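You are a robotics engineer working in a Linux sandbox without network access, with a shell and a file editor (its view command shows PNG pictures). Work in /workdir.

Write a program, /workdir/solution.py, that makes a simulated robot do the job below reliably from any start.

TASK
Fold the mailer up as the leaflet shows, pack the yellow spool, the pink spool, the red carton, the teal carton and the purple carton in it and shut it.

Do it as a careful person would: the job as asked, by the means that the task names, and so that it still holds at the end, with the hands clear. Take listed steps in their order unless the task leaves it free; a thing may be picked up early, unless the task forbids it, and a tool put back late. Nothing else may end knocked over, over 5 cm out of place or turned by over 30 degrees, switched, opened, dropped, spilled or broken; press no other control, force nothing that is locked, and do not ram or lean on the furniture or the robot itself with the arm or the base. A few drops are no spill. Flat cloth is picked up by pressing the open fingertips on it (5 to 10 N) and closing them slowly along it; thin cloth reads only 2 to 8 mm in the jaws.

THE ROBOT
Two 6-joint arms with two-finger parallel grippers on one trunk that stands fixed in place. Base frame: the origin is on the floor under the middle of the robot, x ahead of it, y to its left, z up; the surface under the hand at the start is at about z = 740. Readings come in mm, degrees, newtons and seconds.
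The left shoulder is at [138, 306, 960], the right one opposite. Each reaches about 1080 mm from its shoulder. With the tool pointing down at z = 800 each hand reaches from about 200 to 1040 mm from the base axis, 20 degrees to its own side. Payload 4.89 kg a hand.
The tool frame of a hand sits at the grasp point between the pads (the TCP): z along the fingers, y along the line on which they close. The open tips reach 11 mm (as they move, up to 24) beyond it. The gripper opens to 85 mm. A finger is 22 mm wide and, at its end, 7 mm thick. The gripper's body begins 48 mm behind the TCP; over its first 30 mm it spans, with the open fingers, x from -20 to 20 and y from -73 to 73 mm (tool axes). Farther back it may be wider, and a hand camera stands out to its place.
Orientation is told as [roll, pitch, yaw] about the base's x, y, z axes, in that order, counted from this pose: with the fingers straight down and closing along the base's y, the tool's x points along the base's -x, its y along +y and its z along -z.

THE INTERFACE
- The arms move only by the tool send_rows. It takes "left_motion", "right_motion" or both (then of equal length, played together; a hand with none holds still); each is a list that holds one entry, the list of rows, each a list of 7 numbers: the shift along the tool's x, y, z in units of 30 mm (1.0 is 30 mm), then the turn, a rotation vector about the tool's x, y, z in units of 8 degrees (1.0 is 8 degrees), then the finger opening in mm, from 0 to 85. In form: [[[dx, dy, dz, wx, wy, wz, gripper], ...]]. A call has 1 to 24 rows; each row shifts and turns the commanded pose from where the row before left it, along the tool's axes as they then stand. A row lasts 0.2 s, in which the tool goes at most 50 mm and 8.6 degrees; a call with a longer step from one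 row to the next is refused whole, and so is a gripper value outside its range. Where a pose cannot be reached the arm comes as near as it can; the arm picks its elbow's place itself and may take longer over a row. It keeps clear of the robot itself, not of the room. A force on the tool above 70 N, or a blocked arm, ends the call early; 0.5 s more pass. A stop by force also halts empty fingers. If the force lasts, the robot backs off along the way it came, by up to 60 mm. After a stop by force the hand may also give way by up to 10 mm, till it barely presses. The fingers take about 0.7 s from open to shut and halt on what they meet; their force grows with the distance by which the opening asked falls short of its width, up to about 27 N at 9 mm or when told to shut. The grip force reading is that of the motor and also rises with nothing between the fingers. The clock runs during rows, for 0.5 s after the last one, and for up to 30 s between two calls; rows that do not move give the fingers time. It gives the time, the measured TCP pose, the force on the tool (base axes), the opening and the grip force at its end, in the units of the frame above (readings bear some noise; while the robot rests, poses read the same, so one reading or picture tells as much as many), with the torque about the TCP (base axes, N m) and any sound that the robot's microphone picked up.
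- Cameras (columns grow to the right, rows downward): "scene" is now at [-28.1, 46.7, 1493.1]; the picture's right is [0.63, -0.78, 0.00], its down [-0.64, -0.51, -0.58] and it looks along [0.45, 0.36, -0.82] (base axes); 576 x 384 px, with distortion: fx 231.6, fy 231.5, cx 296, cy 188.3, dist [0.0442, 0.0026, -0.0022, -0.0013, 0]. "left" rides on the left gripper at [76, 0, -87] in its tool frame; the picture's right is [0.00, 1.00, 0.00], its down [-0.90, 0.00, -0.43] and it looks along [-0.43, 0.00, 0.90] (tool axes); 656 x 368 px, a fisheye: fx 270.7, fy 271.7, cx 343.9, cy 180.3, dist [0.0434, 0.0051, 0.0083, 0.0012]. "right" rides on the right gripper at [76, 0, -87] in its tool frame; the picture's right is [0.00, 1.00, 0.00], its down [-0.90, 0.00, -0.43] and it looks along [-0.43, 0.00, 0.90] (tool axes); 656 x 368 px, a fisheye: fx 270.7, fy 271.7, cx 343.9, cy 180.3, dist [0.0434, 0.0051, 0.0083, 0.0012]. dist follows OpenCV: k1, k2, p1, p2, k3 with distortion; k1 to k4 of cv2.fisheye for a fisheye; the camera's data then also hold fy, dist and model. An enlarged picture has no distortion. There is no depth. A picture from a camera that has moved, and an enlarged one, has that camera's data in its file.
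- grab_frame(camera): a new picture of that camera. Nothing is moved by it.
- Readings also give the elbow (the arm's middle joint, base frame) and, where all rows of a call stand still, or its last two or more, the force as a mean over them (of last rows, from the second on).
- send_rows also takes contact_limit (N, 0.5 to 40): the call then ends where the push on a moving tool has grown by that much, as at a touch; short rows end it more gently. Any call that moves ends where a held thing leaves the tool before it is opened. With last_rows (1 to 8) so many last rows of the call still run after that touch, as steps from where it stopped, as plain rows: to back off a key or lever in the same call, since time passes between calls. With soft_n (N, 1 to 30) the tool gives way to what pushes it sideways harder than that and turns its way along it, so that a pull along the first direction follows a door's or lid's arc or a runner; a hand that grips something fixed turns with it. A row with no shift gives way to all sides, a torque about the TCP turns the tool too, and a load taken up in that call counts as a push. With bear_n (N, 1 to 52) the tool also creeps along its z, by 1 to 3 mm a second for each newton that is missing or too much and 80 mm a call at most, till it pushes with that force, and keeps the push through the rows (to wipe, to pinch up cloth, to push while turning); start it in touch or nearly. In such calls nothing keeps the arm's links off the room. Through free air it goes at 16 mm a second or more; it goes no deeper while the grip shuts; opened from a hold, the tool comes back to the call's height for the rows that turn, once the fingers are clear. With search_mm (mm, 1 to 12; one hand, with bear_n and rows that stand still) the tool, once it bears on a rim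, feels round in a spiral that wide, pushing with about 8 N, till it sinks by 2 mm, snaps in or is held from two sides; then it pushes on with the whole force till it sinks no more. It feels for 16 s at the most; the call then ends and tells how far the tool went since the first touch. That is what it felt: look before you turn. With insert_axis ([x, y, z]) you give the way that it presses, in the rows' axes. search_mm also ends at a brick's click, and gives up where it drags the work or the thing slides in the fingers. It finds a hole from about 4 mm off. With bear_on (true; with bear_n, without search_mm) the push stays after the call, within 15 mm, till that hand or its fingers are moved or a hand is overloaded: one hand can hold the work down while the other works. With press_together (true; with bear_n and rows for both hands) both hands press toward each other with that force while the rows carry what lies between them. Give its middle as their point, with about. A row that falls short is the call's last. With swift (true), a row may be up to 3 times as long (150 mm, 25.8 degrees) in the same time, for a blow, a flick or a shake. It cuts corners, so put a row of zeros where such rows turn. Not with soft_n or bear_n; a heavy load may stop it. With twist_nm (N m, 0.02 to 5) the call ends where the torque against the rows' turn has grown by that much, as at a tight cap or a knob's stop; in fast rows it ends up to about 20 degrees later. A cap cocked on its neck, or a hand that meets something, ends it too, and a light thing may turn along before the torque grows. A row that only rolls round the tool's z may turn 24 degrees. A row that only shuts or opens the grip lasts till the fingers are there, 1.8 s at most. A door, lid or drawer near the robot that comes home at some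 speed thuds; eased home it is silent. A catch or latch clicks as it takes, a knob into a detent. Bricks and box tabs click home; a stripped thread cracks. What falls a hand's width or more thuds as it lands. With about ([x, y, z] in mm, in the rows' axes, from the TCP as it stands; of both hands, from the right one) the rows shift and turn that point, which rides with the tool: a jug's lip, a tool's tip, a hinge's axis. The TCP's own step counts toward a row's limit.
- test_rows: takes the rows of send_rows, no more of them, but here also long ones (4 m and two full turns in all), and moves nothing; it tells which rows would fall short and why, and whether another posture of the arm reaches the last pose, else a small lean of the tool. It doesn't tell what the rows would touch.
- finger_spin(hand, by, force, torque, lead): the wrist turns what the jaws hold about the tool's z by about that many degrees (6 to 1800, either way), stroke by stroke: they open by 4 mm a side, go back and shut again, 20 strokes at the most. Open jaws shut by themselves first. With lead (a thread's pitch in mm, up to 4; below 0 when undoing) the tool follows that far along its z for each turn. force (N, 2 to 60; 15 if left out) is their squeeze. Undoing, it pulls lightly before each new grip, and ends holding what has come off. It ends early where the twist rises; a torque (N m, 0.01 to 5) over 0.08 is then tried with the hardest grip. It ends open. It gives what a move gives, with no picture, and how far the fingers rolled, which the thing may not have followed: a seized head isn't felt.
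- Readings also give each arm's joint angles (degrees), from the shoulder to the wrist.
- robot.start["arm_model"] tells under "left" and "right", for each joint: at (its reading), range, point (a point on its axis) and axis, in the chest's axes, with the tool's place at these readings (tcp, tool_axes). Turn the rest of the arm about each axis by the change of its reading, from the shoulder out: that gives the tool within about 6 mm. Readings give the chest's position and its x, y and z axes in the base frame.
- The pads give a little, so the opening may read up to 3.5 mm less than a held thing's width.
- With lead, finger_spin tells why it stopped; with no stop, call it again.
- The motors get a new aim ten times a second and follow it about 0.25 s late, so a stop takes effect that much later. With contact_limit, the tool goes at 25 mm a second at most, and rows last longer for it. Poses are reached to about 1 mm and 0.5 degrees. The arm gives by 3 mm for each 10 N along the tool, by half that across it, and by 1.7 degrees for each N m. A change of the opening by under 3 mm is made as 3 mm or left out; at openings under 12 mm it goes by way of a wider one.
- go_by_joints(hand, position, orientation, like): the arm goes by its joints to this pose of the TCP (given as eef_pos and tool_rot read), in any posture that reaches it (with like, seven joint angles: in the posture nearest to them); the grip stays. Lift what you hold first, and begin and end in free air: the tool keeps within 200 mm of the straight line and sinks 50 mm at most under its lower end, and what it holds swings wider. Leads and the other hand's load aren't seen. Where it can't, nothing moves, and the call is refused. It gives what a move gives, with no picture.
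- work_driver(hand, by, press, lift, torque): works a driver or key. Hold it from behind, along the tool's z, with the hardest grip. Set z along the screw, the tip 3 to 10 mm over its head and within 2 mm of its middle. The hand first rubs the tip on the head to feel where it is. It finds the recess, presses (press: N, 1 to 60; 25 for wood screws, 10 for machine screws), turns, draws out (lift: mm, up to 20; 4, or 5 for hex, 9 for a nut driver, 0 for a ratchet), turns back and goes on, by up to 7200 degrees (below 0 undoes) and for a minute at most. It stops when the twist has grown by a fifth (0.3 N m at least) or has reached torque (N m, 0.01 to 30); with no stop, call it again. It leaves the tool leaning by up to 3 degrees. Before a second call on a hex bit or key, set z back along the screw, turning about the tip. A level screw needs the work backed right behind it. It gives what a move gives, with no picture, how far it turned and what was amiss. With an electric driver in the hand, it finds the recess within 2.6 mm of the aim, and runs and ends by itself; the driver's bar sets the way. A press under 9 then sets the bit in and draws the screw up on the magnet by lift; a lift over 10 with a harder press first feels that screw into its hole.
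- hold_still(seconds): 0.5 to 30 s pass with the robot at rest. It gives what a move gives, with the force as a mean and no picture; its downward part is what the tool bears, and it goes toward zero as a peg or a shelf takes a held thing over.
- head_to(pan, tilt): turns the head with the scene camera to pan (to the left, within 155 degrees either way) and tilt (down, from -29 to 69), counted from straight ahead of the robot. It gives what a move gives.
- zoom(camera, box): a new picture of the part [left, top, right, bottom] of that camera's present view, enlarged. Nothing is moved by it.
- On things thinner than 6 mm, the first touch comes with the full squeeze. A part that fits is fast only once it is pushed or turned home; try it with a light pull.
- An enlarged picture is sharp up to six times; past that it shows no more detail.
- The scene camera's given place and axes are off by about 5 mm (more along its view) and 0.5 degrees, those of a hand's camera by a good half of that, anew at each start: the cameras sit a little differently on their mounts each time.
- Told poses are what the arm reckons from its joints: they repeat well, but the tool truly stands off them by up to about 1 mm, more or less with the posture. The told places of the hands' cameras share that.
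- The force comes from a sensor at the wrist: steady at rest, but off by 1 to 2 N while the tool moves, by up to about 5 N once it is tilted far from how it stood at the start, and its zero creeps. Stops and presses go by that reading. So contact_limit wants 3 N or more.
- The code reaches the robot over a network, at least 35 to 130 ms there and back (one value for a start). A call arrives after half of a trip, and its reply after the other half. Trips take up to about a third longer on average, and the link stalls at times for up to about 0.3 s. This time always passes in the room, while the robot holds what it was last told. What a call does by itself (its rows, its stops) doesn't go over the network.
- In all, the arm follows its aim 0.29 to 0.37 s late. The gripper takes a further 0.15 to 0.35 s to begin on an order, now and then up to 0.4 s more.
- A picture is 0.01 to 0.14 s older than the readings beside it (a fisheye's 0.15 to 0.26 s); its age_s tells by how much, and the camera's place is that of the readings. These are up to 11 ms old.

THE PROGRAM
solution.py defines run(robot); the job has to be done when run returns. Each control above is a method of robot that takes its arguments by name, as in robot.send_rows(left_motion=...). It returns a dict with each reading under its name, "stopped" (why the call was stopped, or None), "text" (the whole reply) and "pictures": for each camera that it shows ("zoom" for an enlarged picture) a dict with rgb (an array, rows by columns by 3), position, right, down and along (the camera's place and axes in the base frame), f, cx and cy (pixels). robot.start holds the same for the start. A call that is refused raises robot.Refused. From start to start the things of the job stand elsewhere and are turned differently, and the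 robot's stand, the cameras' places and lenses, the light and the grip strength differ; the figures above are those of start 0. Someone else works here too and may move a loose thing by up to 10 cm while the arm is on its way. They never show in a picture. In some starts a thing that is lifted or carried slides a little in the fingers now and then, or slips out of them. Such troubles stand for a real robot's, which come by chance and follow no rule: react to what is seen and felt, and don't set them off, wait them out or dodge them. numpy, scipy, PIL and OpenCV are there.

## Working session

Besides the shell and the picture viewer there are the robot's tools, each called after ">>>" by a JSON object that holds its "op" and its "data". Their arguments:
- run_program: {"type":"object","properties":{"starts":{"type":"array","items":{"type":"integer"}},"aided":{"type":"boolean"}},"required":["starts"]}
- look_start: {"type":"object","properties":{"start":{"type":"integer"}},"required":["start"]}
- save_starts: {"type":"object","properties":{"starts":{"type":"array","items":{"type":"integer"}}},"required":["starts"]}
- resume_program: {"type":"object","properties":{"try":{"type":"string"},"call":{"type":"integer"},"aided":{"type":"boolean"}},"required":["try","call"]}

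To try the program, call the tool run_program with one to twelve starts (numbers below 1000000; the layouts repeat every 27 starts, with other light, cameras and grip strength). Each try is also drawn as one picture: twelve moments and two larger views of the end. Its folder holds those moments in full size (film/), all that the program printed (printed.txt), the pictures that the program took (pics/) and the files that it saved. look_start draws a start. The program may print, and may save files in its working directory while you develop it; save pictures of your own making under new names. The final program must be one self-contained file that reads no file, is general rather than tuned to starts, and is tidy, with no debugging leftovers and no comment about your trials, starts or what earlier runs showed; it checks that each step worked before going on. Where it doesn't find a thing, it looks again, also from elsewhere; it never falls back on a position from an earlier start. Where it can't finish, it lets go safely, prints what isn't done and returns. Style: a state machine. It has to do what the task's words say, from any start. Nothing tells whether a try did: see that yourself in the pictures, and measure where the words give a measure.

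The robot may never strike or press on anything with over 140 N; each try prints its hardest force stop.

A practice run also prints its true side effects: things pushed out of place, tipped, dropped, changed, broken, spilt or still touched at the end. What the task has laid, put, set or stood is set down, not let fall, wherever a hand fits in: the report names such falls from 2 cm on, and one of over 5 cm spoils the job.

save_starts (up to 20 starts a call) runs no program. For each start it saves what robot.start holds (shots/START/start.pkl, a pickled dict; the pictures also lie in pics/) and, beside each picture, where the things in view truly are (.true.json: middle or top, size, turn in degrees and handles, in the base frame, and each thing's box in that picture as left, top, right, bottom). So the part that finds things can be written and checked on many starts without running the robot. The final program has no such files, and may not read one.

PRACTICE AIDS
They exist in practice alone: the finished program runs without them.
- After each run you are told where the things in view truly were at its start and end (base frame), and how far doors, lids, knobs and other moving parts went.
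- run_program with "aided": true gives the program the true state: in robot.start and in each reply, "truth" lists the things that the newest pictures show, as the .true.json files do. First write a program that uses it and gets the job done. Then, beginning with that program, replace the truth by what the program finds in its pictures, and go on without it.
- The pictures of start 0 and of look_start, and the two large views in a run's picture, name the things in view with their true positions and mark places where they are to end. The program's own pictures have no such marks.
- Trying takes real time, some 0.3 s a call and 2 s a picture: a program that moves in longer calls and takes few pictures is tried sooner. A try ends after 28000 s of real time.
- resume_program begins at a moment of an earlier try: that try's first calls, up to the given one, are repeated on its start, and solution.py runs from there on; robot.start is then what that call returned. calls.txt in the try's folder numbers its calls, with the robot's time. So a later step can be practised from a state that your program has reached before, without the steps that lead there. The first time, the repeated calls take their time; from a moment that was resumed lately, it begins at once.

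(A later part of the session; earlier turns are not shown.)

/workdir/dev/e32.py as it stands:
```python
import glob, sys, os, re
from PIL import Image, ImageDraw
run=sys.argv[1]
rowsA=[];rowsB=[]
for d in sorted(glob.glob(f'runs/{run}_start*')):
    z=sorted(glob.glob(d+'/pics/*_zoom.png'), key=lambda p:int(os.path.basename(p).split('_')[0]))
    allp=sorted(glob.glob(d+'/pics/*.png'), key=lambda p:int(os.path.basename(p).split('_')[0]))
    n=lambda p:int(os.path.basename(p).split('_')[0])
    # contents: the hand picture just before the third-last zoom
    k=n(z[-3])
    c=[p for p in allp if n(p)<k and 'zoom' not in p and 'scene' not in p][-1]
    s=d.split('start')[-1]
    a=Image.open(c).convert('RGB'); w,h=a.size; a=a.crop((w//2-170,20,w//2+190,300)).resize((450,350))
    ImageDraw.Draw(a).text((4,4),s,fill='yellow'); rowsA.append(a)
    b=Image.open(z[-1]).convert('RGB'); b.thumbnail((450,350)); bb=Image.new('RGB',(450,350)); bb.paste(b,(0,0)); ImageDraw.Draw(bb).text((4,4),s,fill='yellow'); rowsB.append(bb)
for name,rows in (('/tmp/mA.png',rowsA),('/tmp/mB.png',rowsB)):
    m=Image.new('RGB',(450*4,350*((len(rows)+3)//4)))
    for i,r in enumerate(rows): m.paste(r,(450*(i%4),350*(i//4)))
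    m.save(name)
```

View /tmp/m.png

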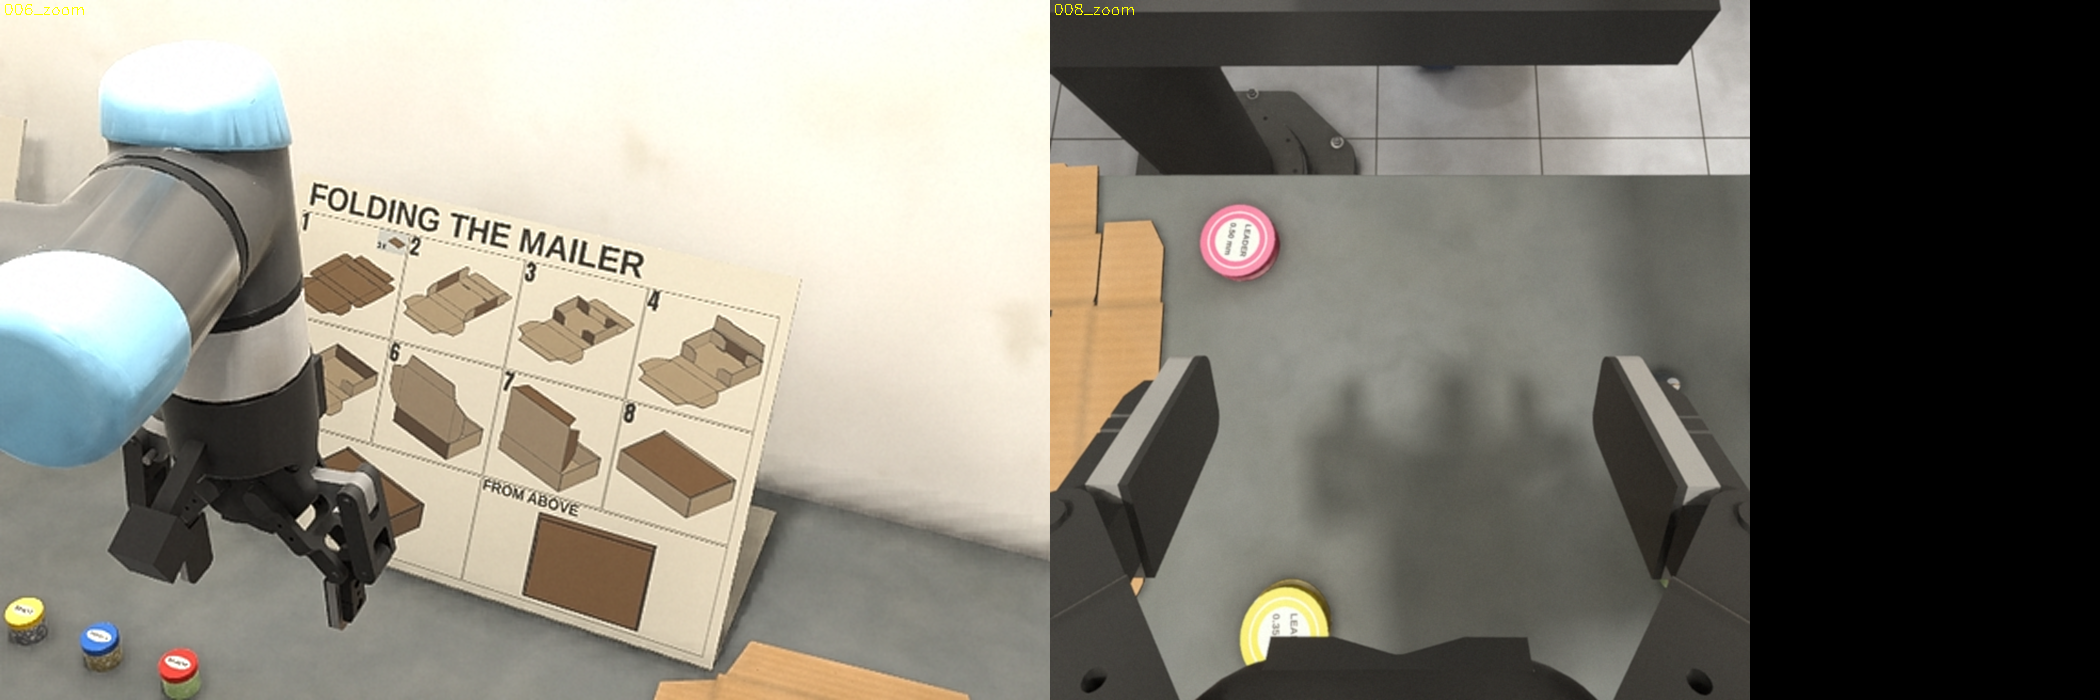

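>>> {"op": "run_program", "data": {"starts": [8100,8101,8103,8104,8107,8108,8109,8111,8112,8120,8123,8126]}}

```text
start 8100: the program ran to its end; ended at 780 s after 468 calls; force stops 0; side effects: none; picture: runs/079_start8100/film.png
truly, at the start (base frame, mm): mailer middle [454.0, 372.0, 741.0], turned -82.0 degrees; yellow spool middle [455.0, 604.0, 748.0], turned 29.0 degrees; mailer inside top [456.0, 372.0, 743.0], turned -82.0 degrees; pink spool middle [425.0, 702.0, 748.0], turned 138.0 degrees; red carton middle [294.0, 209.0, 748.0], turned 8.0 degrees; teal carton middle [610.0, 165.0, 748.0], turned 18.0 degrees; purple carton middle [494.0, 88.0, 748.0], turned -29.0 degrees; mailer left side middle [436.0, 496.0, 741.0], turned to 0.0 degrees (shut 90.0, open 0.0); mailer left back ear middle [530.0, 510.0, 741.0], turned to 0.0 degrees (shut 90.0, open 0.0); mailer left front ear middle [340.0, 482.0, 741.0], turned to -0.0 degrees (shut 90.0, open 0.0); mailer left lid wing middle [625.0, 513.0, 741.0], turned to 0.0 degrees (shut 90.0, open 0.0); mailer back wall middle [549.0, 386.0, 741.0], turned to -0.0 degrees (shut 90.0, open 0.0); mailer right side middle [472.0, 247.0, 741.0], turned to 0.0 degrees (shut 90.0, open 0.0); mailer front wall middle [360.0, 358.0, 741.0], turned to -0.0 degrees (shut 90.0, open 0.0); mailer right front ear middle [376.0, 233.0, 741.0], turned to -0.0 degrees (shut 90.0, open 0.0); mailer wall top middle [332.0, 354.0, 741.0], turned to -0.0 degrees (shut 90.0, open 0.0)
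truly, at the end (base frame, mm): mailer middle [492.0, 148.0, 741.0], turned -89.0 degrees; mailer left side middle [490.0, 250.0, 766.0], turned to 90.0 degrees (shut 90.0, open 0.0); mailer left lid wing middle [494.0, 244.0, 772.0], turned to 93.4 degrees (shut 90.0, open 0.0)
truly, parts that move: mailer left side turns from 90 (shut) to 0 (open) degrees: 0 at the start, 0 to 157.7 on the way, 90 at the end; mailer left back ear turns from 90 (shut) to 0 (open) degrees: 0 at the start, -68.2 to 164.3 on the way, 89.4 at the end; mailer left front ear turns from 90 (shut) to 0 (open) degrees: -0 at the start, -68.3 to 145.3 on the way, 89.6 at the end; mailer left lid wing turns from 90 (shut) to 0 (open) degrees: 0 at the start, 0 to 161.6 on the way, 93.4 at the end; mailer back wall turns from 90 (shut) to 0 (open) degrees: -0 at the start, -0.1 to 90.7 on the way, 87.3 at the end; mailer right side turns from 90 (shut) to 0 (open) degrees: 0 at the start, 0 to 155.2 on the way, 90 at the end; mailer front wall turns from 90 (shut) to 0 (open) degrees: -0 at the start, -0.1 to 90.6 on the way, 89.4 at the end; mailer right front ear turns from 90 (shut) to 0 (open) degrees: -0 at the start, -59.9 to 146.2 on the way, 89.6 at the end

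start 8101: the program ran to its end; ended at 730 s after 450 calls; force stops 0; side effects: none; picture: runs/079_start8101/film.png
truly, at the start (base frame, mm): mailer middle [646.0, -77.0, 741.0], turned -149.0 degrees; yellow spool middle [834.0, 93.0, 748.0], turned -141.0 degrees; mailer inside top [647.0, -79.0, 743.0], turned -149.0 degrees; pink spool middle [747.0, 142.0, 748.0], turned -74.0 degrees; red carton middle [392.0, -172.0, 748.0], turned -146.0 degrees; teal carton middle [480.0, -215.0, 748.0], turned 124.0 degrees; purple carton middle [436.0, -350.0, 748.0], turned -161.0 degrees; mailer inner wall middle [569.0, 52.0, 741.0], turned to -0.0 degrees (shut 90.0, open 0.0); mailer wall top middle [583.0, 29.0, 741.0], turned to -0.0 degrees (shut 90.0, open 0.0); mailer right lid wing middle [645.0, -299.0, 741.0], turned to 0.0 degrees (shut 90.0, open 0.0); mailer front wall middle [597.0, 5.0, 741.0], turned to -0.0 degrees (shut 90.0, open 0.0); mailer right back ear middle [588.0, -223.0, 741.0], turned to 0.0 degrees (shut 90.0, open 0.0); mailer left front ear middle [704.0, 71.0, 741.0], turned to -0.0 degrees (shut 90.0, open 0.0); mailer lid middle [742.0, -237.0, 741.0], turned to -0.0 degrees (shut 90.0, open 0.0); mailer right front ear middle [489.0, -58.0, 741.0], turned to -0.0 degrees (shut 90.0, open 0.0); mailer back wall middle [696.0, -159.0, 741.0], turned to -0.0 degrees (shut 90.0, open 0.0)
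truly, at the end (base frame, mm): mailer middle [599.0, -116.0, 741.0], turned -100.0 degrees
truly, parts that move: mailer inner wall turns from 90 (shut) to 0 (open) degrees: -0 at the start, -0 to 109.5 on the way, 91 at the end; mailer wall top turns from 90 (shut) to 0 (open) degrees: -0 at the start, -0 to 97.1 on the way, 88.2 at the end; mailer right lid wing turns from 90 (shut) to 0 (open) degrees: 0 at the start, 0 to 159.6 on the way, 92.6 at the end; mailer front wall turns from 90 (shut) to 0 (open) degrees: -0 at the start, -0.1 to 90.6 on the way, 89.4 at the end; mailer right back ear turns from 90 (shut) to 0 (open) degrees: 0 at the start, -58.4 to 165.3 on the way, 89.4 at the end; mailer left front ear turns from 90 (shut) to 0 (open) degrees: -0 at the start, -64.2 to 145.9 on the way, 89.6 at the end; mailer lid turns from 90 (shut) to 0 (open) degrees: -0 at the start, -0 to 91.7 on the way, 91.7 at the end; mailer right front ear turns from 90 (shut) to 0 (open) degrees: -0 at the start, -58.4 to 146.4 on the way, 89.6 at the end

start 8103: the program ran to its end; ended at 801 s after 466 calls; force stops 0; side effects: none; picture: runs/079_start8103/film.png
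truly, at the start (base frame, mm): mailer middle [724.0, 4.0, 741.0], turned -153.0 degrees; yellow spool middle [818.0, 253.0, 748.0], turned -46.0 degrees; mailer inside top [725.0, 3.0, 743.0], turned -153.0 degrees; pink spool middle [977.0, 226.0, 748.0], turned 34.0 degrees; red carton middle [639.0, -322.0, 748.0], turned 168.0 degrees; teal carton middle [488.0, -58.0, 748.0], turned 88.0 degrees; purple carton middle [593.0, -181.0, 748.0], turned 99.0 degrees; mailer right back ear middle [654.0, -137.0, 741.0], turned to 0.0 degrees (shut 90.0, open 0.0); mailer right side middle [612.0, -52.0, 741.0], turned to 0.0 degrees (shut 90.0, open 0.0); mailer inner wall middle [657.0, 138.0, 741.0], turned to -0.0 degrees (shut 90.0, open 0.0); mailer right lid wing middle [706.0, -217.0, 741.0], turned to 0.0 degrees (shut 90.0, open 0.0); mailer wall top middle [669.0, 114.0, 741.0], turned to -0.0 degrees (shut 90.0, open 0.0); mailer left front ear middle [792.0, 147.0, 741.0], turned to -0.0 degrees (shut 90.0, open 0.0); mailer right front ear middle [568.0, 35.0, 741.0], turned to -0.0 degrees (shut 90.0, open 0.0); mailer front wall middle [681.0, 90.0, 741.0], turned to -0.0 degrees (shut 90.0, open 0.0); mailer back wall middle [767.0, -82.0, 741.0], turned to -0.0 degrees (shut 90.0, open 0.0)
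truly, at the end (base frame, mm): mailer middle [601.0, -67.0, 741.0], turned -114.0 degrees
truly, parts that move: mailer right back ear turns from 90 (shut) to 0 (open) degrees: 0 at the start, -68.8 to 165.3 on the way, 89.4 at the end; mailer right side turns from 90 (shut) to 0 (open) degrees: 0 at the start, 0 to 157.8 on the way, 90 at the end; mailer inner wall turns from 90 (shut) to 0 (open) degrees: -0 at the start, -0 to 109.3 on the way, 89.1 at the end; mailer right lid wing turns from 90 (shut) to 0 (open) degrees: 0 at the start, 0 to 156.6 on the way, 90.8 at the end; mailer wall top turns from 90 (shut) to 0 (open) degrees: -0 at the start, -0 to 97.1 on the way, 90 at the end; mailer left front ear turns from 90 (shut) to 0 (open) degrees: -0 at the start, -57 to 144.5 on the way, 89.6 at the end; mailer right front ear turns from 90 (shut) to 0 (open) degrees: -0 at the start, -68.8 to 145.6 on the way, 89.6 at the end; mailer front wall turns from 90 (shut) to 0 (open) degrees: -0 at the start, -0.1 to 90.6 on the way, 89.4 at the end

start 8104: the program ran to its end; ended at 752 s after 460 calls; force stops 0; side effects: none; picture: runs/079_start8104/film.png
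truly, at the start (base frame, mm): mailer middle [756.0, 5.0, 741.0], turned -139.0 degrees; yellow spool middle [863.0, 243.0, 748.0], turned -143.0 degrees; mailer inside top [757.0, 3.0, 743.0], turned -139.0 degrees; pink spool middle [912.0, 129.0, 748.0], turned 154.0 degrees; red carton middle [513.0, -62.0, 748.0], turned 120.0 degrees; teal carton middle [549.0, -212.0, 748.0], turned -93.0 degrees; purple carton middle [688.0, -280.0, 748.0], turned 43.0 degrees; mailer right side middle [661.0, -77.0, 741.0], turned to 0.0 degrees (shut 90.0, open 0.0); mailer right back ear middle [723.0, -149.0, 741.0], turned to 0.0 degrees (shut 90.0, open 0.0); mailer inner wall middle [659.0, 119.0, 741.0], turned to -0.0 degrees (shut 90.0, open 0.0); mailer wall top middle [676.0, 98.0, 741.0], turned to -0.0 degrees (shut 90.0, open 0.0); mailer right front ear middle [597.0, -3.0, 741.0], turned to -0.0 degrees (shut 90.0, open 0.0); mailer right lid wing middle [792.0, -214.0, 741.0], turned to 0.0 degrees (shut 90.0, open 0.0); mailer front wall middle [694.0, 77.0, 741.0], turned to -0.0 degrees (shut 90.0, open 0.0); mailer left front ear middle [788.0, 160.0, 741.0], turned to -0.0 degrees (shut 90.0, open 0.0); mailer back wall middle [818.0, -68.0, 741.0], turned to -0.0 degrees (shut 90.0, open 0.0)
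truly, at the end (base frame, mm): mailer middle [589.0, -119.0, 741.0], turned -98.0 degrees
truly, parts that move: mailer right side turns from 90 (shut) to 0 (open) degrees: 0 at the start, 0 to 157.3 on the way, 90.1 at the end; mailer right back ear turns from 90 (shut) to 0 (open) degrees: 0 at the start, -67 to 165.6 on the way, 89.4 at the end; mailer inner wall turns from 90 (shut) to 0 (open) degrees: -0 at the start, -0 to 109.1 on the way, 87.4 at the end; mailer wall top turns from 90 (shut) to 0 (open) degrees: -0 at the start, -0 to 97.6 on the way, 91.7 at the end; mailer right front ear turns from 90 (shut) to 0 (open) degrees: -0 at the start, -67.1 to 143.4 on the way, 89.6 at the end; mailer right lid wing turns from 90 (shut) to 0 (open) degrees: 0 at the start, 0 to 156.9 on the way, 90.9 at the end; mailer front wall turns from 90 (shut) to 0 (open) degrees: -0 at the start, -0.1 to 90.5 on the way, 89.4 at the end; mailer left front ear turns from 90 (shut) to 0 (open) degrees: -0 at the start, -50.4 to 147.9 on the way, 89.6 at the end

start 8107: the program ran to its end; ended at 699 s after 420 calls; force stops 0; side effects: none; picture: runs/079_start8107/film.png
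truly, at the start (base frame, mm): mailer middle [592.0, 5.0, 741.0], turned -106.0 degrees; yellow spool middle [690.0, 253.0, 748.0], turned 87.0 degrees; mailer inside top [593.0, 4.0, 743.0], turned -106.0 degrees; pink spool middle [618.0, 339.0, 748.0], turned -31.0 degrees; red carton middle [456.0, -227.0, 748.0], turned -123.0 degrees; teal carton middle [598.0, -313.0, 748.0], turned 172.0 degrees; purple carton middle [727.0, -289.0, 748.0], turned 61.0 degrees; mailer left side middle [627.0, 125.0, 741.0], turned to 0.0 degrees (shut 90.0, open 0.0); mailer left front ear middle [533.0, 152.0, 741.0], turned to -0.0 degrees (shut 90.0, open 0.0); leaflet middle [864.0, 358.0, 873.0], turned -86.0 degrees; mailer left back ear middle [718.0, 99.0, 741.0], turned to 0.0 degrees (shut 90.0, open 0.0); red bead pot middle [615.0, 510.0, 753.0], turned -90.0 degrees; bell sinker middle [505.0, 510.0, 753.0], turned -90.0 degrees; mailer left lid wing middle [805.0, 63.0, 741.0], turned to 0.0 degrees (shut 90.0, open 0.0); mailer front wall middle [500.0, 31.0, 741.0], turned to -0.0 degrees (shut 90.0, open 0.0); mailer wall top middle [473.0, 39.0, 741.0], turned to -0.0 degrees (shut 90.0, open 0.0)
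truly, at the end (base frame, mm): mailer middle [575.0, -46.0, 741.0], turned -97.0 degrees; bell sinker middle [505.0, 510.0, 753.0], turned -90.0 degrees; bell sinker middle [505.0, 580.0, 753.0], turned -90.0 degrees
truly, parts that move: mailer left side turns from 90 (shut) to 0 (open) degrees: 0 at the start, 0 to 153.1 on the way, 89.8 at the end; mailer left front ear turns from 90 (shut) to 0 (open) degrees: -0 at the start, -52.8 to 147 on the way, 89.6 at the end; mailer left back ear turns from 90 (shut) to 0 (open) degrees: 0 at the start, -52.8 to 166.3 on the way, 89.4 at the end; mailer left lid wing turns from 90 (shut) to 0 (open) degrees: 0 at the start, 0 to 159.5 on the way, 92.2 at the end; mailer front wall turns from 90 (shut) to 0 (open) degrees: -0 at the start, -0.1 to 90.7 on the way, 89.4 at the end; mailer wall top turns from 90 (shut) to 0 (open) degrees: -0 at the start, -0 to 97.4 on the way, 91.2 at the end; mailer right front ear turns from 90 (shut) to 0 (open) degrees: -0 at the start, -57.8 to 144 on the way, 89.6 at the end; mailer inner wall turns from 90 (shut) to 0 (open) degrees: -0 at the start, -0 to 109.5 on the way, 88 at the end

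start 8108: the program ran to its end; ended at 793 s after 471 calls; force stops 0; side effects: none; picture: runs/079_start8108/film.png
truly, at the start (base frame, mm): mailer middle [399.0, 426.0, 741.0], turned -93.0 degrees; yellow spool middle [316.0, 686.0, 748.0], turned -153.0 degrees; mailer inside top [400.0, 426.0, 743.0], turned -93.0 degrees; pink spool middle [414.0, 646.0, 748.0], turned -96.0 degrees; red carton middle [429.0, 120.0, 748.0], turned 171.0 degrees; teal carton middle [552.0, 79.0, 748.0], turned -72.0 degrees; purple carton middle [658.0, 245.0, 748.0], turned 34.0 degrees; bell sinker middle [405.0, 960.0, 753.0], turned -90.0 degrees; bell sinker middle [405.0, 1030.0, 753.0], turned -90.0 degrees; red bead pot middle [515.0, 960.0, 753.0], turned -90.0 degrees; blue swivel pot middle [515.0, 1030.0, 753.0], turned -90.0 degrees; bell sinker middle [405.0, 1100.0, 753.0], turned -90.0 degrees; yellow shot pot middle [515.0, 1100.0, 753.0], turned -90.0 degrees; mailer right back ear middle [487.0, 296.0, 741.0], turned to 0.0 degrees (shut 90.0, open 0.0); leaflet middle [701.0, 817.0, 873.0], turned -93.0 degrees; mailer right side middle [392.0, 301.0, 741.0], turned to 0.0 degrees (shut 90.0, open 0.0)
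truly, at the end (base frame, mm): mailer middle [486.0, 161.0, 741.0], turned -89.0 degrees
truly, parts that move: mailer right back ear turns from 90 (shut) to 0 (open) degrees: 0 at the start, -67 to 164.6 on the way, 89.4 at the end; mailer right side turns from 90 (shut) to 0 (open) degrees: 0 at the start, 0 to 157.3 on the way, 90 at the end; mailer left front ear turns from 90 (shut) to 0 (open) degrees: -0 at the start, -56.6 to 145.6 on the way, 89.6 at the end; mailer left side turns from 90 (shut) to 0 (open) degrees: 0 at the start, 0 to 154.2 on the way, 89.8 at the end; mailer left back ear turns from 90 (shut) to 0 (open) degrees: 0 at the start, -56.5 to 164.7 on the way, 89.4 at the end; mailer front wall turns from 90 (shut) to 0 (open) degrees: -0 at the start, -0.1 to 90.6 on the way, 89.4 at the end; mailer wall top turns from 90 (shut) to 0 (open) degrees: -0 at the start, -0 to 97 on the way, 88.1 at the end; mailer inner wall turns from 90 (shut) to 0 (open) degrees: -0 at the start, -0 to 109.5 on the way, 91 at the end

start 8109: the program ran to its end; ended at 741 s after 428 calls; force stops 0; side effects: none; picture: runs/079_start8109/film.png
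truly, at the start (base frame, mm): mailer middle [722.0, -98.0, 741.0], turned -112.0 degrees; yellow spool middle [734.0, 134.0, 748.0], turned 34.0 degrees; mailer inside top [723.0, -99.0, 743.0], turned -112.0 degrees; pink spool middle [786.0, 273.0, 748.0], turned -106.0 degrees; red carton middle [417.0, -195.0, 748.0], turned -58.0 degrees; teal carton middle [429.0, -308.0, 748.0], turned -12.0 degrees; purple carton middle [473.0, -82.0, 748.0], turned 134.0 degrees; mailer right side middle [675.0, -215.0, 741.0], turned to 0.0 degrees (shut 90.0, open 0.0); mailer right back ear middle [764.0, -250.0, 741.0], turned to 0.0 degrees (shut 90.0, open 0.0); mailer left front ear middle [678.0, 55.0, 741.0], turned to -0.0 degrees (shut 90.0, open 0.0); mailer right front ear middle [585.0, -178.0, 741.0], turned to -0.0 degrees (shut 90.0, open 0.0); mailer right lid wing middle [855.0, -275.0, 741.0], turned to 0.0 degrees (shut 90.0, open 0.0); mailer inner wall middle [583.0, -42.0, 741.0], turned to -0.0 degrees (shut 90.0, open 0.0); mailer left side middle [769.0, 19.0, 741.0], turned to 0.0 degrees (shut 90.0, open 0.0); mailer wall top middle [608.0, -52.0, 741.0], turned to -0.0 degrees (shut 90.0, open 0.0); mailer front wall middle [633.0, -62.0, 741.0], turned to -0.0 degrees (shut 90.0, open 0.0)
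truly, at the end (base frame, mm): mailer middle [601.0, -116.0, 741.0], turned -99.0 degrees
truly, parts that move: mailer right side turns from 90 (shut) to 0 (open) degrees: 0 at the start, 0 to 153.7 on the way, 89.8 at the end; mailer right back ear turns from 90 (shut) to 0 (open) degrees: 0 at the start, -54.9 to 165.5 on the way, 90.2 at the end; mailer left front ear turns from 90 (shut) to 0 (open) degrees: -0 at the start, -60 to 144.8 on the way, 89.6 at the end; mailer right front ear turns from 90 (shut) to 0 (open) degrees: -0 at the start, -55 to 145.1 on the way, 89.6 at the end; mailer right lid wing turns from 90 (shut) to 0 (open) degrees: 0 at the start, 0 to 158.3 on the way, 91.8 at the end; mailer inner wall turns from 90 (shut) to 0 (open) degrees: -0 at the start, -0 to 109.5 on the way, 92 at the end; mailer left side turns from 90 (shut) to 0 (open) degrees: 0 at the start, 0 to 155.2 on the way, 89.9 at the end; mailer wall top turns from 90 (shut) to 0 (open) degrees: -0 at the start, -0 to 97.2 on the way, 87.2 at the end

start 8111: the program ran to its end; ended at 771 s after 452 calls; force stops 0; side effects: none; picture: runs/079_start8111/film.png
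truly, at the start (base frame, mm): mailer middle [720.0, 13.0, 741.0], turned -117.0 degrees; yellow spool middle [813.0, 201.0, 748.0], turned 133.0 degrees; mailer inside top [721.0, 12.0, 743.0], turned -117.0 degrees; pink spool middle [893.0, 162.0, 748.0], turned -3.0 degrees; red carton middle [387.0, -73.0, 748.0], turned -57.0 degrees; teal carton middle [450.0, -23.0, 748.0], turned -153.0 degrees; purple carton middle [509.0, -191.0, 748.0], turned -143.0 degrees; mailer left front ear middle [689.0, 168.0, 741.0], turned to -0.0 degrees (shut 90.0, open 0.0); mailer left side middle [776.0, 125.0, 741.0], turned to 0.0 degrees (shut 90.0, open 0.0); mailer right side middle [663.0, -100.0, 741.0], turned to 0.0 degrees (shut 90.0, open 0.0); mailer inner wall middle [585.0, 80.0, 741.0], turned to -0.0 degrees (shut 90.0, open 0.0); mailer wall top middle [609.0, 68.0, 741.0], turned to -0.0 degrees (shut 90.0, open 0.0); mailer front wall middle [634.0, 55.0, 741.0], turned to -0.0 degrees (shut 90.0, open 0.0); mailer right back ear middle [749.0, -142.0, 741.0], turned to 0.0 degrees (shut 90.0, open 0.0); mailer right front ear middle [576.0, -56.0, 741.0], turned to -0.0 degrees (shut 90.0, open 0.0); mailer left back ear middle [861.0, 82.0, 741.0], turned to 0.0 degrees (shut 90.0, open 0.0)
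truly, at the end (base frame, mm): mailer middle [609.0, -60.0, 741.0], turned -112.0 degrees; mailer right side middle [571.0, -154.0, 766.0], turned to 89.9 degrees (shut 90.0, open 0.0); mailer right lid wing middle [576.0, -151.0, 773.0], turned to 92.4 degrees (shut 90.0, open 0.0)
truly, parts that move: mailer left front ear turns from 90 (shut) to 0 (open) degrees: -0 at the start, -64 to 145.2 on the way, 89.6 at the end; mailer left side turns from 90 (shut) to 0 (open) degrees: 0 at the start, 0 to 156.4 on the way, 89.9 at the end; mailer right side turns from 90 (shut) to 0 (open) degrees: 0 at the start, 0 to 157.2 on the way, 89.9 at the end; mailer inner wall turns from 90 (shut) to 0 (open) degrees: -0 at the start, -0 to 108.9 on the way, 89.4 at the end; mailer wall top turns from 90 (shut) to 0 (open) degrees: -0 at the start, -0 to 97.2 on the way, 89.8 at the end; mailer front wall turns from 90 (shut) to 0 (open) degrees: -0 at the start, -0.1 to 90.6 on the way, 89.4 at the end; mailer right back ear turns from 90 (shut) to 0 (open) degrees: 0 at the start, -66.4 to 165.9 on the way, 90.3 at the end; mailer right front ear turns from 90 (shut) to 0 (open) degrees: -0 at the start, -66.5 to 144.8 on the way, 89.6 at the end

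start 8112: the program ran to its end; ended at 763 s after 459 calls; force stops 0; side effects: none; picture: runs/079_start8112/film.png
truly, at the start (base frame, mm): mailer middle [587.0, 353.0, 741.0], turned -54.0 degrees; yellow spool middle [507.0, 595.0, 748.0], turned -47.0 degrees; mailer inside top [588.0, 354.0, 743.0], turned -54.0 degrees; pink spool middle [371.0, 529.0, 748.0], turned -120.0 degrees; red carton middle [579.0, 55.0, 748.0], turned -107.0 degrees; teal carton middle [431.0, 72.0, 748.0], turned 156.0 degrees; purple carton middle [758.0, 126.0, 748.0], turned -62.0 degrees; mailer left side middle [513.0, 455.0, 741.0], turned to 0.0 degrees (shut 90.0, open 0.0); mailer left back ear middle [590.0, 511.0, 741.0], turned to 0.0 degrees (shut 90.0, open 0.0); mailer left front ear middle [434.0, 397.0, 741.0], turned to -0.0 degrees (shut 90.0, open 0.0); mailer left lid wing middle [672.0, 558.0, 741.0], turned to 0.0 degrees (shut 90.0, open 0.0); mailer right front ear middle [582.0, 194.0, 741.0], turned to -0.0 degrees (shut 90.0, open 0.0); mailer inner wall middle [465.0, 265.0, 741.0], turned to -0.0 degrees (shut 90.0, open 0.0); mailer back wall middle [664.0, 410.0, 741.0], turned to -0.0 degrees (shut 90.0, open 0.0); mailer front wall middle [509.0, 297.0, 741.0], turned to -0.0 degrees (shut 90.0, open 0.0); mailer wall top middle [487.0, 281.0, 741.0], turned to -0.0 degrees (shut 90.0, open 0.0)
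truly, at the end (base frame, mm): mailer middle [565.0, 104.0, 741.0], turned -63.0 degrees; mailer left lid wing middle [525.0, 191.0, 773.0], turned to 92.9 degrees (shut 90.0, open 0.0); mailer left side middle [519.0, 194.0, 766.0], turned to 89.9 degrees (shut 90.0, open 0.0)
truly, parts that move: mailer left side turns from 90 (shut) to 0 (open) degrees: 0 at the start, 0 to 156.2 on the way, 89.9 at the end; mailer left back ear turns from 90 (shut) to 0 (open) degrees: 0 at the start, -63.3 to 165.5 on the way, 90.1 at the end; mailer left front ear turns from 90 (shut) to 0 (open) degrees: -0 at the start, -63.4 to 146.4 on the way, 89.6 at the end; mailer left lid wing turns from 90 (shut) to 0 (open) degrees: 0 at the start, 0 to 160.2 on the way, 92.9 at the end; mailer right front ear turns from 90 (shut) to 0 (open) degrees: -0 at the start, -65.5 to 144.5 on the way, 89.6 at the end; mailer inner wall turns from 90 (shut) to 0 (open) degrees: -0 at the start, -0 to 109.1 on the way, 91.4 at the end; mailer back wall turns from 90 (shut) to 0 (open) degrees: -0 at the start, -0.4 to 90.7 on the way, 87.3 at the end; mailer front wall turns from 90 (shut) to 0 (open) degrees: -0 at the start, -0.1 to 90.6 on the way, 89.4 at the end

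start 8120: the program ran to its end; ended at 731 s after 459 calls; force stops 0; side effects: none; picture: runs/079_start8120/film.png
truly, at the start (base frame, mm): mailer middle [681.0, 124.0, 741.0], turned -132.0 degrees; yellow spool middle [789.0, 344.0, 748.0], turned 162.0 degrees; mailer inside top [682.0, 122.0, 743.0], turned -132.0 degrees; pink spool middle [953.0, 248.0, 748.0], turned 19.0 degrees; red carton middle [510.0, -73.0, 748.0], turned 112.0 degrees; teal carton middle [348.0, -33.0, 748.0], turned -21.0 degrees; purple carton middle [639.0, -119.0, 748.0], turned -159.0 degrees; mailer left front ear middle [692.0, 282.0, 741.0], turned to -0.0 degrees (shut 90.0, open 0.0); mailer right back ear middle [667.0, -33.0, 741.0], turned to 0.0 degrees (shut 90.0, open 0.0); mailer right side middle [596.0, 30.0, 741.0], turned to 0.0 degrees (shut 90.0, open 0.0); mailer left side middle [765.0, 217.0, 741.0], turned to 0.0 degrees (shut 90.0, open 0.0); mailer wall top middle [589.0, 206.0, 741.0], turned to -0.0 degrees (shut 90.0, open 0.0); mailer inner wall middle [569.0, 224.0, 741.0], turned to -0.0 degrees (shut 90.0, open 0.0); mailer front wall middle [609.0, 188.0, 741.0], turned to -0.0 degrees (shut 90.0, open 0.0); mailer right lid wing middle [744.0, -89.0, 741.0], turned to 0.0 degrees (shut 90.0, open 0.0); mailer right front ear middle [524.0, 96.0, 741.0], turned to -0.0 degrees (shut 90.0, open 0.0)
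truly, at the end (base frame, mm): mailer middle [600.0, 31.0, 741.0], turned -72.0 degrees
truly, parts that move: mailer left front ear turns from 90 (shut) to 0 (open) degrees: -0 at the start, -64.9 to 145 on the way, 89.6 at the end; mailer right back ear turns from 90 (shut) to 0 (open) degrees: 0 at the start, -60.1 to 164 on the way, 89.4 at the end; mailer right side turns from 90 (shut) to 0 (open) degrees: 0 at the start, 0 to 155.2 on the way, 90 at the end; mailer left side turns from 90 (shut) to 0 (open) degrees: 0 at the start, 0 to 156.7 on the way, 90 at the end; mailer wall top turns from 90 (shut) to 0 (open) degrees: -0 at the start, -0 to 97.2 on the way, 86.6 at the end; mailer inner wall turns from 90 (shut) to 0 (open) degrees: -0 at the start, -0 to 109.2 on the way, 92.5 at the end; mailer front wall turns from 90 (shut) to 0 (open) degrees: -0 at the start, -0.1 to 90.7 on the way, 89.4 at the end; mailer right lid wing turns from 90 (shut) to 0 (open) degrees: 0 at the start, 0 to 159.4 on the way, 91.8 at the end

start 8123: the program ran to its end; ended at 853 s after 526 calls; force stops 0; side effects: none; picture: runs/079_start8123/film.png
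truly, at the start (base frame, mm): mailer middle [776.0, 58.0, 741.0], turned -159.0 degrees; yellow spool middle [983.0, 252.0, 748.0], turned -49.0 degrees; mailer inside top [776.0, 57.0, 743.0], turned -159.0 degrees; pink spool middle [834.0, 255.0, 748.0], turned 116.0 degrees; red carton middle [553.0, -198.0, 748.0], turned -24.0 degrees; teal carton middle [533.0, -53.0, 748.0], turned 162.0 degrees; purple carton middle [627.0, -153.0, 748.0], turned -162.0 degrees; mailer inner wall middle [723.0, 199.0, 741.0], turned to -0.0 degrees (shut 90.0, open 0.0); mailer wall top middle [732.0, 174.0, 741.0], turned to -0.0 degrees (shut 90.0, open 0.0); mailer front wall middle [742.0, 148.0, 741.0], turned to -0.0 degrees (shut 90.0, open 0.0); mailer right front ear middle [624.0, 105.0, 741.0], turned to -0.0 degrees (shut 90.0, open 0.0); mailer right back ear middle [692.0, -75.0, 741.0], turned to 0.0 degrees (shut 90.0, open 0.0); mailer right lid wing middle [735.0, -159.0, 741.0], turned to 0.0 degrees (shut 90.0, open 0.0); mailer right side middle [658.0, 14.0, 741.0], turned to 0.0 degrees (shut 90.0, open 0.0); mailer left front ear middle [859.0, 194.0, 741.0], turned to -0.0 degrees (shut 90.0, open 0.0); mailer left side middle [893.0, 103.0, 741.0], turned to 0.0 degrees (shut 90.0, open 0.0)
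truly, at the end (base frame, mm): mailer middle [641.0, -133.0, 741.0], turned -47.0 degrees; mailer wall top middle [590.0, -180.0, 790.0], turned to 88.5 degrees (shut 90.0, open 0.0)
truly, parts that move: mailer inner wall turns from 90 (shut) to 0 (open) degrees: -0 at the start, -0 to 109.1 on the way, 90.6 at the end; mailer wall top turns from 90 (shut) to 0 (open) degrees: -0 at the start, -0 to 97.5 on the way, 88.5 at the end; mailer front wall turns from 90 (shut) to 0 (open) degrees: -0 at the start, -0.1 to 90.7 on the way, 89.4 at the end; mailer right front ear turns from 90 (shut) to 0 (open) degrees: -0 at the start, -35 to 144.6 on the way, 89.6 at the end; mailer right back ear turns from 90 (shut) to 0 (open) degrees: 0 at the start, -35 to 164.5 on the way, 89.8 at the end; mailer right lid wing turns from 90 (shut) to 0 (open) degrees: 0 at the start, 0 to 157.4 on the way, 91.1 at the end; mailer right side turns from 90 (shut) to 0 (open) degrees: 0 at the start, 0 to 148.5 on the way, 89.1 at the end; mailer left front ear turns from 90 (shut) to 0 (open) degrees: -0 at the start, -57.7 to 144.6 on the way, 89.6 at the end

start 8126: the program ran to its end; ended at 795 s after 478 calls; force stops 0; side effects: none; picture: runs/079_start8126/film.png
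truly, at the start (base frame, mm): mailer middle [693.0, -156.0, 741.0], turned 151.0 degrees; yellow spool middle [890.0, 164.0, 748.0], turned -114.0 degrees; mailer inside top [692.0, -158.0, 743.0], turned 151.0 degrees; pink spool middle [766.0, 142.0, 748.0], turned 90.0 degrees; red carton middle [536.0, 93.0, 748.0], turned -142.0 degrees; teal carton middle [441.0, -175.0, 748.0], turned -171.0 degrees; purple carton middle [462.0, -53.0, 748.0], turned 131.0 degrees; mailer right lid wing middle [501.0, -266.0, 741.0], turned to 0.0 degrees (shut 90.0, open 0.0); mailer lid middle [603.0, -319.0, 741.0], turned to 0.0 degrees (shut 90.0, open 0.0); mailer lid flap middle [561.0, -395.0, 741.0], turned to 0.0 degrees (shut 90.0, open 0.0); mailer right back ear middle [537.0, -179.0, 741.0], turned to 0.0 degrees (shut 90.0, open 0.0); mailer back wall middle [647.0, -240.0, 741.0], turned to -0.0 degrees (shut 90.0, open 0.0); mailer left lid wing middle [702.0, -378.0, 741.0], turned to 0.0 degrees (shut 90.0, open 0.0); mailer right side middle [583.0, -95.0, 741.0], turned to 0.0 degrees (shut 90.0, open 0.0); mailer left back ear middle [757.0, -300.0, 741.0], turned to 0.0 degrees (shut 90.0, open 0.0); mailer left side middle [803.0, -217.0, 741.0], turned to 0.0 degrees (shut 90.0, open 0.0)
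truly, at the end (base frame, mm): mailer middle [570.0, -129.0, 741.0], turned -106.0 degrees
truly, parts that move: mailer right lid wing turns from 90 (shut) to 0 (open) degrees: 0 at the start, 0 to 159.2 on the way, 91.8 at the end; mailer lid turns from 90 (shut) to 0 (open) degrees: 0 at the start, 0 to 90.6 on the way, 90.6 at the end; mailer lid flap turns from 90 (shut) to 0 (open) degrees: 0 at the start, 0 to 100.2 on the way, 88.6 at the end; mailer right back ear turns from 90 (shut) to 0 (open) degrees: 0 at the start, -65 to 165.5 on the way, 89.4 at the end; mailer back wall turns from 90 (shut) to 0 (open) degrees: -0 at the start, -0 to 90.7 on the way, 87.2 at the end; mailer left lid wing turns from 90 (shut) to 0 (open) degrees: 0 at the start, 0 to 161.8 on the way, 93.2 at the end; mailer right side turns from 90 (shut) to 0 (open) degrees: 0 at the start, 0 to 156.7 on the way, 90 at the end; mailer left back ear turns from 90 (shut) to 0 (open) degrees: 0 at the start, -67.6 to 166.1 on the way, 89.4 at the end
```

```bash
cd /workdir; for d in runs/079_*; do echo $d: $(cat $d/printed.txt | head -5); done; python3 dev/e32.py 079; dev/ends 079 300
```

```text
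runs/079_start8100:
runs/079_start8101:
runs/079_start8103:
runs/079_start8104:
runs/079_start8107:
runs/079_start8108:
runs/079_start8109:
runs/079_start8111:
runs/079_start8112:
runs/079_start8120:
runs/079_start8123:
runs/079_start8126:
```

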